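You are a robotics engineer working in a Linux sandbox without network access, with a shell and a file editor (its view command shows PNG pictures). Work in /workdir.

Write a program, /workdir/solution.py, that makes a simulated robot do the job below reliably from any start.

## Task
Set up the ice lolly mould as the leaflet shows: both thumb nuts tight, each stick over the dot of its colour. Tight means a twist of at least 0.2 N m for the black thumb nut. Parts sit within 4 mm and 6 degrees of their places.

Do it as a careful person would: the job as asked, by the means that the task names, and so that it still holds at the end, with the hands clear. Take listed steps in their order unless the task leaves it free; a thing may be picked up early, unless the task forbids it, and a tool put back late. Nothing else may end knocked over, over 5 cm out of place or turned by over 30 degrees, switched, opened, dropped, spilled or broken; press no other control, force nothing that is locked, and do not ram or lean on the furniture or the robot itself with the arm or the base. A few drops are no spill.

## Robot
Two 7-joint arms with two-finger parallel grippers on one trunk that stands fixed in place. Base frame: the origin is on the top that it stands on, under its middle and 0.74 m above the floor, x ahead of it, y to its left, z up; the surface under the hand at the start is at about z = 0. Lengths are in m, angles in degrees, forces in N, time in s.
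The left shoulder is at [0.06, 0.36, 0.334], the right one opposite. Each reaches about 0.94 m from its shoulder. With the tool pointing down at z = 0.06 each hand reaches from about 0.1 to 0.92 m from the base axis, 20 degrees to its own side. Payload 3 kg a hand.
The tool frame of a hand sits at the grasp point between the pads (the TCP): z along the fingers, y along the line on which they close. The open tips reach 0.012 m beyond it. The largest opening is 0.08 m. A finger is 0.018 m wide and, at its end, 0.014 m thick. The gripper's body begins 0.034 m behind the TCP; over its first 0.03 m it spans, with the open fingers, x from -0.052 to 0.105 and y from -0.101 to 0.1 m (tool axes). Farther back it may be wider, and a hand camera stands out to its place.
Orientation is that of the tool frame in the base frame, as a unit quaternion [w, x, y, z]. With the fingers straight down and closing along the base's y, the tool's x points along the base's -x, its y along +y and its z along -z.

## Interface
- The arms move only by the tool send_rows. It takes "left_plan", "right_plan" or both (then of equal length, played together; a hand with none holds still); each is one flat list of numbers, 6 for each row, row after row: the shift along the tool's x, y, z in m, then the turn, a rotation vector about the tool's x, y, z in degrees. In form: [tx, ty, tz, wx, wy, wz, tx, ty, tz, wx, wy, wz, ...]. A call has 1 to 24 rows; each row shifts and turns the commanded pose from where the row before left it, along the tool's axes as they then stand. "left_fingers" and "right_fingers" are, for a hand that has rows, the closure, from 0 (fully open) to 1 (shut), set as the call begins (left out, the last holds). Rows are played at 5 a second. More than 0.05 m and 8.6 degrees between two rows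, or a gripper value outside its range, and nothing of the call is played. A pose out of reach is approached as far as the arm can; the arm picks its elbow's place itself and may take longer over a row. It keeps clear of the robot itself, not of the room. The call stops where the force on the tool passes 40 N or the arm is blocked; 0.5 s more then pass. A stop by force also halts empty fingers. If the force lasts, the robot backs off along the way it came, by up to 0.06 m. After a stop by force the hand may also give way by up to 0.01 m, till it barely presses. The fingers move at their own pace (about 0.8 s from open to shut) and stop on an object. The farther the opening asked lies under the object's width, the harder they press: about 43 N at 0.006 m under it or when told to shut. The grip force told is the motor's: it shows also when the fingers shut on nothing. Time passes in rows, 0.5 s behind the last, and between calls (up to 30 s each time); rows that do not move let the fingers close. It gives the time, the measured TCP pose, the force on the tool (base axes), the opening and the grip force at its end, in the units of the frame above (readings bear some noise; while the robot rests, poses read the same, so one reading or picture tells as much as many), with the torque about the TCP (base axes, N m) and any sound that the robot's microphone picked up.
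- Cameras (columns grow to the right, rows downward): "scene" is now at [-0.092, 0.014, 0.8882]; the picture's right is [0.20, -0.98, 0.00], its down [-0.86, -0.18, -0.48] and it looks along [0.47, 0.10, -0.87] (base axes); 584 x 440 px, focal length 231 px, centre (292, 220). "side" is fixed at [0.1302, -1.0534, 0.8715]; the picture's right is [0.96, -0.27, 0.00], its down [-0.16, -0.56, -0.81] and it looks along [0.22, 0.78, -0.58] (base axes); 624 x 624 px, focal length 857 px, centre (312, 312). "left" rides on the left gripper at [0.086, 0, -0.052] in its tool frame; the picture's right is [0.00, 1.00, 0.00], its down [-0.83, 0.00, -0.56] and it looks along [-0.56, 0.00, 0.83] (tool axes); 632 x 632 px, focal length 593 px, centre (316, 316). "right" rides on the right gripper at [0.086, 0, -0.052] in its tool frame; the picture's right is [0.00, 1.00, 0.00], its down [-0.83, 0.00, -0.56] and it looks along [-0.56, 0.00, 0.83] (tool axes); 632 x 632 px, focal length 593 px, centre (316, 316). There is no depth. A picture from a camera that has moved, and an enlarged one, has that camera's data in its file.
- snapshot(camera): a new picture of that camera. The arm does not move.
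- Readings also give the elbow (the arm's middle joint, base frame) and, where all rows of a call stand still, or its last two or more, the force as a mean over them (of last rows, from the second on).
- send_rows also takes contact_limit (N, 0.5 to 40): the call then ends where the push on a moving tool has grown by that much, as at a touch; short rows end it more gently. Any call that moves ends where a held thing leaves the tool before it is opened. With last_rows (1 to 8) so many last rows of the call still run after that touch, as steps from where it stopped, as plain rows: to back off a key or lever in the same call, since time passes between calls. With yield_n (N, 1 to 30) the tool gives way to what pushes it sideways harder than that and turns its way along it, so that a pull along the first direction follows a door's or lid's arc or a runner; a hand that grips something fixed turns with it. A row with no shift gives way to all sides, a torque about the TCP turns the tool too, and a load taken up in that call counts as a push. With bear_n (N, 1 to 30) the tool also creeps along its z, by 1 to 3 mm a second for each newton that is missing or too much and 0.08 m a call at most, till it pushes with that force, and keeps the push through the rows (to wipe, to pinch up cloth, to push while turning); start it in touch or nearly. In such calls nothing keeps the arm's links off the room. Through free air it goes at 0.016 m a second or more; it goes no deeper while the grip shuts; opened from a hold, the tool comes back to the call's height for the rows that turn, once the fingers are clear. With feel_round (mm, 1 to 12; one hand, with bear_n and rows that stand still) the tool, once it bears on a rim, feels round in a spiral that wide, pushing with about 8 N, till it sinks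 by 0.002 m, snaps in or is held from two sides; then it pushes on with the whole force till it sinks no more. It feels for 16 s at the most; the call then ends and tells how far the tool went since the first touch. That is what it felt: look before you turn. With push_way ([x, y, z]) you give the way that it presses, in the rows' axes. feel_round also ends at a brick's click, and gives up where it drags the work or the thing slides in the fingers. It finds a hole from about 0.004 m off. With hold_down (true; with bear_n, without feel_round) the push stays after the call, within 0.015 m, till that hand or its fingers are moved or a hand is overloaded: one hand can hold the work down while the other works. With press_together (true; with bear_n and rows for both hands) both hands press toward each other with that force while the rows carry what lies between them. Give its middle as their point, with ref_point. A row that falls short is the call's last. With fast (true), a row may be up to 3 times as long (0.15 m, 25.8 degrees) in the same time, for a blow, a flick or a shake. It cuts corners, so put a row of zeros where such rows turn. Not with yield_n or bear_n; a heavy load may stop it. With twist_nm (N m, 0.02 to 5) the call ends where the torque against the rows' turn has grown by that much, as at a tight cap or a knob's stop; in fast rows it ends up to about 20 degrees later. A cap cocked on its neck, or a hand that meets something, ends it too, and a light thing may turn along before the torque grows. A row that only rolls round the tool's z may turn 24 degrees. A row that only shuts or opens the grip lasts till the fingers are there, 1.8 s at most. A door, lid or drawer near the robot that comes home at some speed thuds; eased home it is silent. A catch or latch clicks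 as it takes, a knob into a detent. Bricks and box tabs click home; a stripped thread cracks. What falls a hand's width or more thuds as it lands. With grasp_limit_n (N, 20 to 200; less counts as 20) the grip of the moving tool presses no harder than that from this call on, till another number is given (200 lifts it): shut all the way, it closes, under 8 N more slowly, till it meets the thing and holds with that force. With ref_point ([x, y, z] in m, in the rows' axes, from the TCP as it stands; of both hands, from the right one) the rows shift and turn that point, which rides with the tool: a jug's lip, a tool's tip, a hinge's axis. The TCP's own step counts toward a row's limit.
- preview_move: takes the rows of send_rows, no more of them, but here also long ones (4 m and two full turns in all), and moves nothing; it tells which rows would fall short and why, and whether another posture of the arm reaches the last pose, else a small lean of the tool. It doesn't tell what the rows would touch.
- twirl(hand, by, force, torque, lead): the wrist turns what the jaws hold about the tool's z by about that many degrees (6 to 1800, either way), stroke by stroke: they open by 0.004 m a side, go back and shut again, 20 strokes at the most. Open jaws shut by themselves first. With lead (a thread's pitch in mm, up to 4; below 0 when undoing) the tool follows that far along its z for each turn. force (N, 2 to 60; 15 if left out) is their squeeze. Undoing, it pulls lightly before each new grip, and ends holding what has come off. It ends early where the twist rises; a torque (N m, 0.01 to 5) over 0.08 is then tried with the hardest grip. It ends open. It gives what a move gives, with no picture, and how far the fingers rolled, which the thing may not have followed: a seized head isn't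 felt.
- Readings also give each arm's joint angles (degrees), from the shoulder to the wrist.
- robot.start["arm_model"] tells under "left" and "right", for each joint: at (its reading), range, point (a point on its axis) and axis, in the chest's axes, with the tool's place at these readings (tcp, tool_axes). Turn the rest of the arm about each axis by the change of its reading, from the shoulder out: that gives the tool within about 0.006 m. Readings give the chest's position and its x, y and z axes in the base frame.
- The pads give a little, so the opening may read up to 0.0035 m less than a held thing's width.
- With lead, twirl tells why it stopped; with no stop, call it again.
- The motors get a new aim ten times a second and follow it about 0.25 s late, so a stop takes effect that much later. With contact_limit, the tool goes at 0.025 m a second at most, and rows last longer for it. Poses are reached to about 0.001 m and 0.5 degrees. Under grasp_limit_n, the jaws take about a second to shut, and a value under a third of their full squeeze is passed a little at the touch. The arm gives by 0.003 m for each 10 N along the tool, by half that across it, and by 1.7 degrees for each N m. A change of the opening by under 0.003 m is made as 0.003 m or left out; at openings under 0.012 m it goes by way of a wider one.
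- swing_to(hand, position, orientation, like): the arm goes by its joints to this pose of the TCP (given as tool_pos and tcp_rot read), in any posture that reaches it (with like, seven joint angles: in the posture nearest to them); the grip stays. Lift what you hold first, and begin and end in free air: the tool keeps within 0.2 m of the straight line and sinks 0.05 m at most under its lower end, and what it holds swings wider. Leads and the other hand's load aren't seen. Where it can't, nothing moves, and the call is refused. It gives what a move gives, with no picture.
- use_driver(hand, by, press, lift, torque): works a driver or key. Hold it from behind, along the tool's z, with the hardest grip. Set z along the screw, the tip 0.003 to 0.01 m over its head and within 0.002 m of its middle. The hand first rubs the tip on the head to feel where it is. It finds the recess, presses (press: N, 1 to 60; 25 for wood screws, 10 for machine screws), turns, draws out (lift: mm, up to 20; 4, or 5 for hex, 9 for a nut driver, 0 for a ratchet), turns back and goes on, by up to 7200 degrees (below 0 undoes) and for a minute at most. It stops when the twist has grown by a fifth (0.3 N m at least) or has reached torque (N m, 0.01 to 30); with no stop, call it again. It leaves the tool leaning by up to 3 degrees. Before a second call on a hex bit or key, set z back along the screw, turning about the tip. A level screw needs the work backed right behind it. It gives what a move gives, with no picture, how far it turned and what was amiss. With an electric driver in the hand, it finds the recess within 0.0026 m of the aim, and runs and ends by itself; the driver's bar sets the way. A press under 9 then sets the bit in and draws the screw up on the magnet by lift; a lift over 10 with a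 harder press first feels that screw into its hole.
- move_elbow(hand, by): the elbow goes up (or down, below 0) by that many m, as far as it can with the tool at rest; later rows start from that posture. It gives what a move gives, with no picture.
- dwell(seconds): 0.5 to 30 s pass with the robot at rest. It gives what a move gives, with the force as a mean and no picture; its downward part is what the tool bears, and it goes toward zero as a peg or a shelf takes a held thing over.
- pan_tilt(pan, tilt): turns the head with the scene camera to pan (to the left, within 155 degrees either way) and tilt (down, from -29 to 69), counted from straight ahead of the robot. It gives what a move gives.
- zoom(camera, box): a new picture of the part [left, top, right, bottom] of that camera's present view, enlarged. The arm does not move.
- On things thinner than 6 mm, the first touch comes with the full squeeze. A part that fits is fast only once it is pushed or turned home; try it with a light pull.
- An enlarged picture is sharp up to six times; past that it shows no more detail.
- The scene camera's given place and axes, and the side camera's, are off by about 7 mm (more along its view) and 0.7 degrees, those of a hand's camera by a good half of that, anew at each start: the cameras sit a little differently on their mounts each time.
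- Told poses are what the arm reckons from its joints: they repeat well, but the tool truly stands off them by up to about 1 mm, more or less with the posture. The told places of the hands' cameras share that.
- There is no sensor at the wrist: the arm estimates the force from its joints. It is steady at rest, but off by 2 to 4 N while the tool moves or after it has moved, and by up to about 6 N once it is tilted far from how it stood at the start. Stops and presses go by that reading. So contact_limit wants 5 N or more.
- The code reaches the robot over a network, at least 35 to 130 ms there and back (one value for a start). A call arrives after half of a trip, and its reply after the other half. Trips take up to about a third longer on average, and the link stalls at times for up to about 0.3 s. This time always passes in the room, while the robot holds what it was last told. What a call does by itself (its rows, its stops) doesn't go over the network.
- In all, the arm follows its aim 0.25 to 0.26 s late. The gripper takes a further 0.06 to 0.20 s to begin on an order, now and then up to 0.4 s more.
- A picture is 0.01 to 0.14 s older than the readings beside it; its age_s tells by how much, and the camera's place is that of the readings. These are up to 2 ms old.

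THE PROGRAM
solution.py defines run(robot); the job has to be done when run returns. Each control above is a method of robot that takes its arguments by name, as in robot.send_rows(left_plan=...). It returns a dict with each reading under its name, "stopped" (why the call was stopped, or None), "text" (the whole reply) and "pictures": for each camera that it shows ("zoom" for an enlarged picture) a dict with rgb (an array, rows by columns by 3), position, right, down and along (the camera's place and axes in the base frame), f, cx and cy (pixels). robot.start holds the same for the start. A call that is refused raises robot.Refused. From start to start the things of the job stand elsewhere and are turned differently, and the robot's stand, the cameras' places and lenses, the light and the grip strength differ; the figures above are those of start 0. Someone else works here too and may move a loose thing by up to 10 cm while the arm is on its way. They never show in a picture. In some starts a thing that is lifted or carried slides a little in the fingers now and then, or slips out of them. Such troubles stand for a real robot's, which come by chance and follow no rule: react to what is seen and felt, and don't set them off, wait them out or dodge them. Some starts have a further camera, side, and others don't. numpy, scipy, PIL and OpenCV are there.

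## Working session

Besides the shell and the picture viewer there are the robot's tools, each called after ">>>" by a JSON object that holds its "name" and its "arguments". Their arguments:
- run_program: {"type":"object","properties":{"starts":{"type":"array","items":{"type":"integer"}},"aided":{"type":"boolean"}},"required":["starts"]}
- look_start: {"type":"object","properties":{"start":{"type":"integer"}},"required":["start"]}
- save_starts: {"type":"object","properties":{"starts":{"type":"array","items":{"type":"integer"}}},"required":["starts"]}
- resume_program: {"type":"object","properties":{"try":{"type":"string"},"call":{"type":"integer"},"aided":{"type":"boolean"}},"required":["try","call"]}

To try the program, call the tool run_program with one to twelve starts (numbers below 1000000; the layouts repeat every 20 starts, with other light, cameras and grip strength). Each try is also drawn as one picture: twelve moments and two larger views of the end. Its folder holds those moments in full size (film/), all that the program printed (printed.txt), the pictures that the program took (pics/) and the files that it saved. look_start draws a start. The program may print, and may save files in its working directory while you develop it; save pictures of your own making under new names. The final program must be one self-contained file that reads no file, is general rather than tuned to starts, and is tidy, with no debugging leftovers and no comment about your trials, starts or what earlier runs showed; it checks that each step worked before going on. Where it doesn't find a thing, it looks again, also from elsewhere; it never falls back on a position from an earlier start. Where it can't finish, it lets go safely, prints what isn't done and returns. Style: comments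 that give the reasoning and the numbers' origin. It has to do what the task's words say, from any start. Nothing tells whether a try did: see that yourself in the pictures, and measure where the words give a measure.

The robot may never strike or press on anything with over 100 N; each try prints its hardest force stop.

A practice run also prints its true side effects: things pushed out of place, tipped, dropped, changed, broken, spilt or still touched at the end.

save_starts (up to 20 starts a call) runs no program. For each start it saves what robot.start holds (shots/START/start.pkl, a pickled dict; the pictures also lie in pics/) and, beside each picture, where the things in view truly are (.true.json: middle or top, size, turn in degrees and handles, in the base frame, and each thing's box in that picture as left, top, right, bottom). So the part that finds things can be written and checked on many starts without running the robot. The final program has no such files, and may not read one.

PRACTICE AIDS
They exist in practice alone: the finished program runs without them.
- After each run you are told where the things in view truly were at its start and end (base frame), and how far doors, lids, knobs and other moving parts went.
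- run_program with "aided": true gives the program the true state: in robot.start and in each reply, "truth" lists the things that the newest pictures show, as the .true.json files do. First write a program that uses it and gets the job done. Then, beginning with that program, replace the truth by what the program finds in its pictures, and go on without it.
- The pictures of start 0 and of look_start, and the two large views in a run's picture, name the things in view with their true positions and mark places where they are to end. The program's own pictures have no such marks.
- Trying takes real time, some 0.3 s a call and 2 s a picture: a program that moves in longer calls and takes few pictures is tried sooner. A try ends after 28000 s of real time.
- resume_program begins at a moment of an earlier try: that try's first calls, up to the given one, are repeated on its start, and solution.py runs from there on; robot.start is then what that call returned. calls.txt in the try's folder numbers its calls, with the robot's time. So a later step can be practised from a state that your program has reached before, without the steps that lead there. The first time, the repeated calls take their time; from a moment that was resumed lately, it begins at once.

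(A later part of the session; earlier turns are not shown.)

View /workdir/v/a.png

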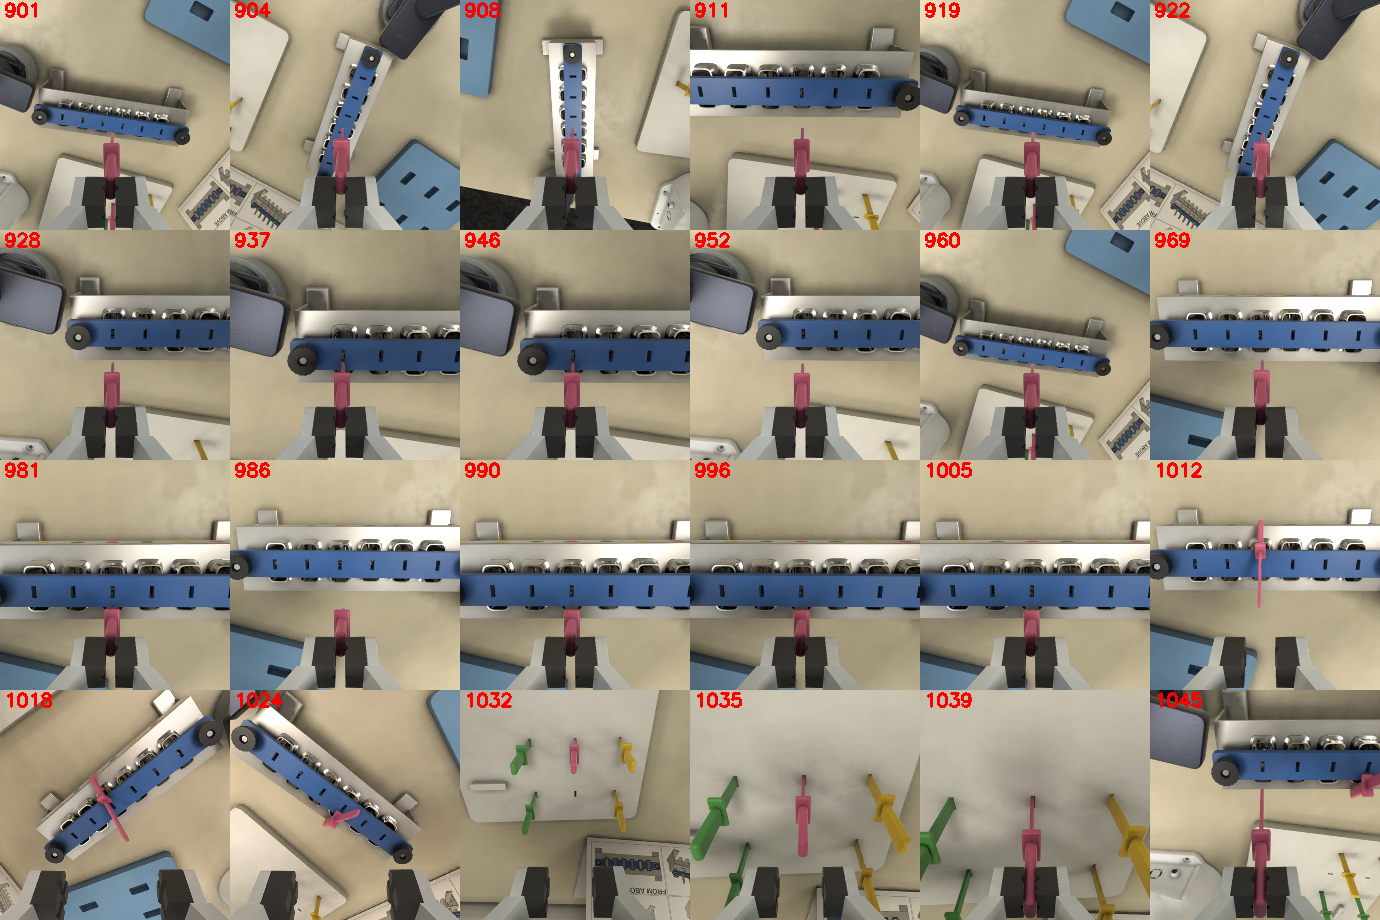

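```bash
cd /workdir && ls runs/039_start243/pics | grep png | sort -n | awk -F_ '$1>700 && $1<781' | tr '\n' ' '; python3 - <<'EOF'
import cv2,numpy as np,glob,json,os
fs=sorted(glob.glob('runs/039_start243/pics/*.png'),key=lambda f:int(os.path.basename(f).split('_')[0]))
fs=[f for f in fs if 735<=int(os.path.basename(f).split('_')[0])<=893]
print(len(fs))
pick=fs[:12]+fs[12::3][:6]
ims=[]
for f in pick:
    im=cv2.imread(f)[150:632,200:432]; im=cv2.resize(im,(154,320)); cv2.putText(im,os.path.basename(f).split('_')[0],(4,16),0,.6,(0,0,255),2); ims.append(im)
ims+= [ims[0]*0]*(18-len(ims))
cv2.imwrite('v/a.png',np.vstack([np.hstack(ims[i:i+9]) for i in range(0,18,9)]))
EOF
```

```text
732_right.png 757_right.png 766_left.png 769_left.png 773_left.png 778_left.png 39
```

View /workdir/v/a.png

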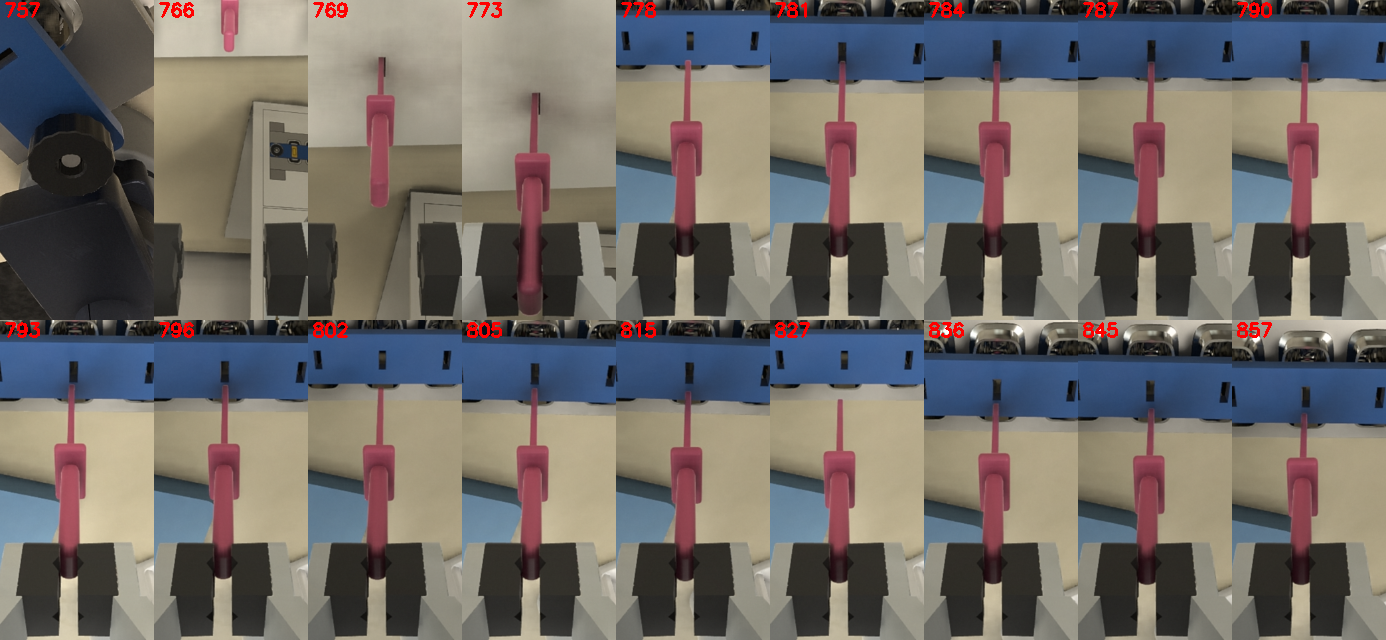

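```bash
cd /workdir && sed -n 1825,2045p final.py
```

```text
    def in_reach(self, thing, where, clutter):
        """Whether any hand could take a part up from this pose."""
        return any(self.way(arm, grip, thing, where, SPREAD, clutter)
                   for grip in GRIPS[thing.shape] for arm in self.arms)

    def see(self, thing, views):
        """Correct a loose part's pose from close pictures; the newest must show it there, if it can."""
        shape, views = thing.shape, self.screened(views, thing.centre, thing)
        if views[-1].hidden(apply(thing.pose, shape.skin)).mean() > 0.75:
            return
        in_tray = shape in STICKS.values() and tilt(thing.pose) < 10
        slack = (0.004, 0.004, 0.001, 2, 3, 4) if in_tray else ON_ITS_FOOT
        floor = self.floor(thing.pose[:3, 3]) - 0.002 if tilt(thing.pose) < 10 else -1
        for key, reach in ((None, 25), ("any", 10)):    # in deep shadow, only its plain edges show
            where, score = fit(shape, thing.pose, views[-1:], slack, reach, floor=floor, key=key)
            # Colours can mislead: seen straight down, a cup's bottom mirrors the light.
            if score > (0.5 if looks_right(shape, where, views[-1])
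                        else 0.65 if near(where, thing.pose, 0.003, 5) else 0.8):
                break
        else:
            self.lose(thing)
            raise Trouble(f"the {shape.name} is not where it was")
        # Two heights of view give its height too, unless it was moved between them.
        if len(views) > 1 and apart(where, thing.pose)[0] < 0.003:
            where = fit(shape, thing.pose, views, slack, min(reach, 15), floor=floor, key=key)[0]
        thing.pose = self.settled(shape, where) if tilt(where) > 45 else where

    def pick_up(self, thing, way):
        arm, grip, name = way.arm, way.grip, thing.shape.name
        if arm.held:
            return
        arm.fingers(grip.width + SPREAD)
        self.travel(arm, way.joints)
        views = [arm.look()]
        if views[0].shows(views[0].project(apply(thing.pose, grip.tool[:3, 3]))):
            self.see(thing, views)
        # A last look from just above it, since it may be moved at any time.
        self.descend(arm, above(thing.pose @ grip.tool, 0.035), [thing])
        self.see(thing, views + [arm.look()])
        if apart(thing.pose, way.where)[0] > 0.012:
            raise Trouble(f"the {name} has been moved")
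        goal = thing.pose @ grip.tool
        # Beside a part that lies flat the fingers may well touch the table, and beside a thin rim the part.
        if not arm.line(goal, 0.02, touch=8) and apart(arm.tool, goal)[0] > (0.0025 if grip.width > 0.005 else 0.006):
            arm.barred.append(goal)
            raise Trouble(f"the fingers met something on the way to the {name}")
        arm.fingers(0)
        if not max(0.001, grip.width - 0.0035) < arm.gap < grip.width + 0.002:      # the pads give by up to 3.5 mm
            arm.fingers(min(arm.gap, grip.width) + SPREAD + abs(arm.gap - grip.width))
            arm.barred.append(goal)
            raise Trouble(f"the fingers did not close squarely on the {name}")
        # The pads have drawn it to their middle and squared it.
        held = inv(arm.tool) @ goal
        arm.grasp = grip.tool @ inv(pose(held[0, 3], 0, held[2, 3], pitch=rotvec(held)[1]))
        arm.held, arm.grip, arm.askew = thing, grip, False
        arm.taken = arm.look()
        arm.line(above(arm.aim, 0.03), 0.05)
        arm.line(way.top)

    def see_held(self, view, way):
        """Measure how the part sits in the fingers, which fix all but a slide and a swivel between
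        them, and make sure that its way is still free.  Returns whether it has slid since it was taken."""
        arm, shape = view.arm, view.held
        stick, slid = shape in STICKS.values(), abs(drift(arm.taken, view)) > 2
        if shape in (CUP, NUT) and not slid:    # these show too little to better the grip as it was aimed
            return False

        def measured(guess, slack, reach, key=None):
            where, score = settle(CUP_CLOSE if shape is CUP else shape, [view],
                                  lambda six: view.tool @ nudge(six) @ inv(guess), slack, reach, key=key)
            return score, inv(where) @ view.tool

        angles = [swivel(view, arm.grasp)] if stick else range(-15, 16, 3)
        options = [measured(arm.grasp @ pose(x, 0, z, pitch=-angle), (0.002, 0.0007, 0.002, 1, 3, 1), 25)
                   for angle in angles for x, z in ((0, 0), (0.003, -0.002), (-0.003, 0.002))]     # along the view
        score, grasp = max(options, key=lambda option: option[0] - np.dot(apart(option[1], arm.grasp), (5, 0.004)))
        still = measured(arm.grasp, (0.0007, 0.0007, 0.0007, 1, 3 if stick else 0.7, 1), 6, "any" if stick else None)
        if still[0] > score - 0.06:         # nothing speaks for a new slide
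            score, grasp = still
        if score > 0.5:
            arm.held.pose, arm.grasp = view.tool @ inv(grasp), grasp
            view.load = arm.held.solids()
        end = way.where @ arm.grasp
        if apart(end, way.low)[1] > 6 and self.reach(arm, [raised(end, 0.003)], arm.gap, self.clutter())[1] is None:
            raise Trouble(f"the {shape.name} has turned in the fingers")
        return slid

    def line_up(self, way, seat, local):
        """Bring the held part to stand just over its seat, by eye; returns the seat's pose."""
        arm, thing = way.arm, way.arm.held
        if thing.shape is BAR:      # from straight above, the bar hides the frame
            for aside in (arm.aim @ pose(y=0.06), arm.aim @ pose(y=-0.06)):
                if self.hand_room(aside, arm.gap, self.clutter()) > 0.015 and arm.can_go(aside):
                    arm.line(aside)
                    break
        corners = thing.shape.corners
        foot = corners[corners[:, 2] < 0.001 - thing.shape.depth]
        views = []
        for attempt in range(7):
            views = views[:1] + [arm.look()]
            # Close over the bar, a stick's tip takes on the bar's blue and seems shorter.
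            if not attempt or thing.shape not in STICKS.values():
                slid = self.see_held(views[-1], way)
            if slid and thing.shape is NUT:     # the fingers hide too much of it to find its hole again
                arm.askew = True
                raise Trouble("the thumb nut has slid in the fingers")
            goal = self.see_base(seat.base, views) @ local
            wanted = raised(goal, seat.deep + HOVER)
            miss = apply(wanted, foot) - apply(thing.pose, foot)
            # The arm settles within about 0.5 mm by chance, so ask for less with each try.
            if (norm(miss[:, :2], axis=1).max() < seat.play * (0.5 + 0.1 * attempt)
                    and np.abs(miss[:, 2]).max() < HOVER / 2):
                break
            # After a short step, friction holds the joints about as far off their aim as before.
            lag = inv(views[-1].tool) @ arm.aim if np.abs(miss).max() < 0.005 else np.eye(4)
            arm.line(wanted @ arm.grasp @ blend(np.eye(4), lag, 0.7), 0.08, touch=8 * slid)
        return goal

    def height(self, arm, goal):
        """How far the held part still is over a pose."""
        return (arm.tool - goal @ arm.grasp)[2, 3]

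    def lower(self, arm, goal, height, speed):
        """Go plumb down to this height over the goal, or to a touch before that."""
        return arm.line(raised(arm.aim, min(0, height - self.height(arm, goal))), speed, touch=6)

    def feel_in(self, arm, width):
        """Bear down and feel round for the hole, within so many millimetres."""
        arm.call("send_rows", bear_n=8, feel_round=width, push_way=(-arm.tool[2, :3]).tolist(),
                 **{f"{arm.side}_plan": [0.0] * 12})
        arm.aim = arm.tool

    def insert(self, seat, way):
        """Take the held part to a seat, line it up and lower it in."""
        arm, shape = way.arm, way.arm.held.shape
        self.travel(arm, way.joints)
        local = inv(seat.base.pose) @ raised(way.where, -way.short)
        # If it met the rim though it looked right, the eye errs, and most likely along the
        # pads, where it has to judge depth.  So try to all sides, but farther that way.
        for dither in ((0, 0), (1.3, 0.7), (-1.3, -0.7), (2.6, -0.7), (-2.6, 0.7)):
            goal = self.line_up(way, seat, local @ pose(*seat.play * way.grip.at[:3, :2] @ dither))
            # Slowly at the mouth: a stop comes 0.25 s late, which is 2 mm or 7 N at this pace.
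            self.lower(arm, goal, max(0, seat.deep - 0.008), 0.008)
            # On a rim, the arm's give alone lets the hand sink by 2 or 3 mm.
            on_rim = self.height(arm, goal) > seat.deep - 0.003
            if shape is NUT and on_rim:
                self.feel_in(arm, 3)
            elif shape is not NUT and not on_rim:
                # Slowly again at the end, since it may hang lower in the fingers than it seems.
                # The last millimetre it sinks by itself, and centres as it does.
                if self.lower(arm, goal, way.short + 0.01, 0.025):
                    self.lower(arm, goal, way.short + 0.001, 0.008)
                if shape is BAR and self.height(arm, goal) > 0.003:     # it has caught on the studs
                    self.feel_in(arm, 2)
            if seat.deep - self.height(arm, goal) > min(0.007, seat.deep - 0.001):
                return
            arm.line(raised(arm.aim, 0.015), 0.05)
            arm.line(way.top)
        arm.barred.append(way.low)
        arm.askew = shape not in STICKS.values()    # a stick that lies is much harder to seat
        raise Trouble(f"the {shape.name} does not go in")

    def let_go(self, way):
        """Open the fingers a little and go back up."""
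        arm = way.arm
        arm.held.pose, arm.held = way.where, None
        arm.fingers(arm.grip.width + RELEASE)
        arm.line(raised(arm.aim, 0.03), 0.05)
        arm.line(way.top)

    def spare_places(self, shape, rest, clutter):
        """Shifts and turns that bring a rest to bare table with room all round, the handiest first."""
        spots = grid(np.arange(0.15, 0.62, 0.03), np.arange(self.ends[0] + 0.12, self.ends[1] - 0.12, 0.03))
        # An arm works best about 0.45 m from its shoulder.
        awkward = sum((norm(spots - arm.shoulder[:2], axis=1) - 0.45) ** 2 for arm in self.arms)
        # The frame's own place has to stay free.
        taken = np.array([apply(home, (x, 0, 0))[:2] for _, home in self.pulls for x in np.linspace(-0.17, 0.17, 7)]
                         ).reshape(-1, 2)
        for spot in spots[np.argsort(awkward)]:
            if norm(taken - spot, axis=1).min(initial=1) > 0.07:
                for yaw in range(0, 360, 30):
                    if load_room(shape, pose(*spot, 0, yaw) @ rest, clutter) > 0.015:
                        taken = np.vstack([taken, spot])
                        yield pose(*spot, 0, yaw)

    def set_down(self, way):
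        """Stand the held part on the table."""
        arm, thing = way.arm, way.arm.held
        self.travel(arm, way.joints)
        slid = self.see_held(arm.look(), way)
        arm.line(raised(way.where, 0.015) @ arm.grasp, touch=8 * slid)
        slid = self.see_held(arm.look(), way)
        arm.line(way.where @ arm.grasp, 0.01, touch=5)
        self.let_go(way)
        if slid or tilt(way.where) > 10:        # it may have tipped or rolled
            self.find_again(thing)

    def openings(self, thing, clutter):
        """Level shifts that take a part to where a hand has more room, the best first."""
        bottom = apply(thing.pose, thing.shape.corners)[:, 2].min()
        beside = np.asfortranarray(clutter[clutter[:, 2] > bottom + 0.006])
        tall = clutter[clutter[:, 2] > bottom + 0.035, :2]      # higher than the palm can be
        feet = np.array([(0, 0), *(arm.shoulder[:2] for arm in self.arms)])
        found = []
        for yaw in range(0, 360, 15):
            for length in np.arange(0.01, 0.15, 0.01):
                shift = turn(2, yaw) @ (length, 0, 0)
                x, y, _ = place = thing.centre + shift
                edge = min(x - BENCH[0][0], self.wall - x, y - self.ends[0], self.ends[1] - y)
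                from_feet = norm(feet - place[:2], axis=1).min()
                if (edge < 0.04 + length / 2 or from_feet < 0.08 + length / 2
                        or not load_room(thing.shape, pose(*shift) @ thing.pose, beside)):
                    break
                # The palm reaches 0.1 m to each side, and an arm wants 0.3 m from its foot.
                merit = min(0.13, norm(tall - place[:2], axis=1).min()) + min(0.3, from_feet) / 2
                found += [(merit - abs(length - 0.06) / 10, shift)] * int(length > 0.035)
        return [shift for _, shift in sorted(found, key=FIRST, reverse=True)]

    def plan_push(self, thing, shift, on_top):
        """The arm, its posture and the tool's pose to begin a push with; or None."""
        clutter, everything = self.clutter(but=[thing]), self.clutter()
```

```bash
cd /workdir && cmp solution.py final.py && echo same && wc -l solution.py && ls
```

```text
same
2545 solution.py
__pycache__
a.txt
b.txt
bg
build.sh
cal7_avg0.npy
cal7_cam0.npy
cal7_cam1.npy
cal7_mix0.npy
cal7_mix1.npy
cal7_tool0.npy
dev.py
devlib.py
e1.py
e2.py
ed.py
endm.py
final.py
final_032.py
final_035.py
kin.py
lay.py
lg
ln
m2.py
main.py
meas.py
mont.py
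off.py
offp.py
pics
pn
runs
shots
sim.py
sn
sol_dev.py
sol_drop.py
sol_mess.py
sol_nut.py
sol_res.py
sol_stat.py
sol_tq.py
solution.py
src
src_019
src_023
src_026
src_028
src_029
src_030
src_031
src_031a
src_032
src_034
src_039
start0
t1.py
t10.py
t11.py
t12.py
t13.py
t14.py
t2.py
t23.py
t24.py
t25.py
t26.py
t27.py
t28.py
t29.py
t3.py
t30.py
t31.py
t32.py
t4.py
t4k.py
t5.py
t6.py
t7.py
t8.py
t9.py
tr
tri.py
v
```

```bash
cd /workdir && cp final.py final_039.py && cmp solution.py final_039.py && echo ok
```

```text
ok
```

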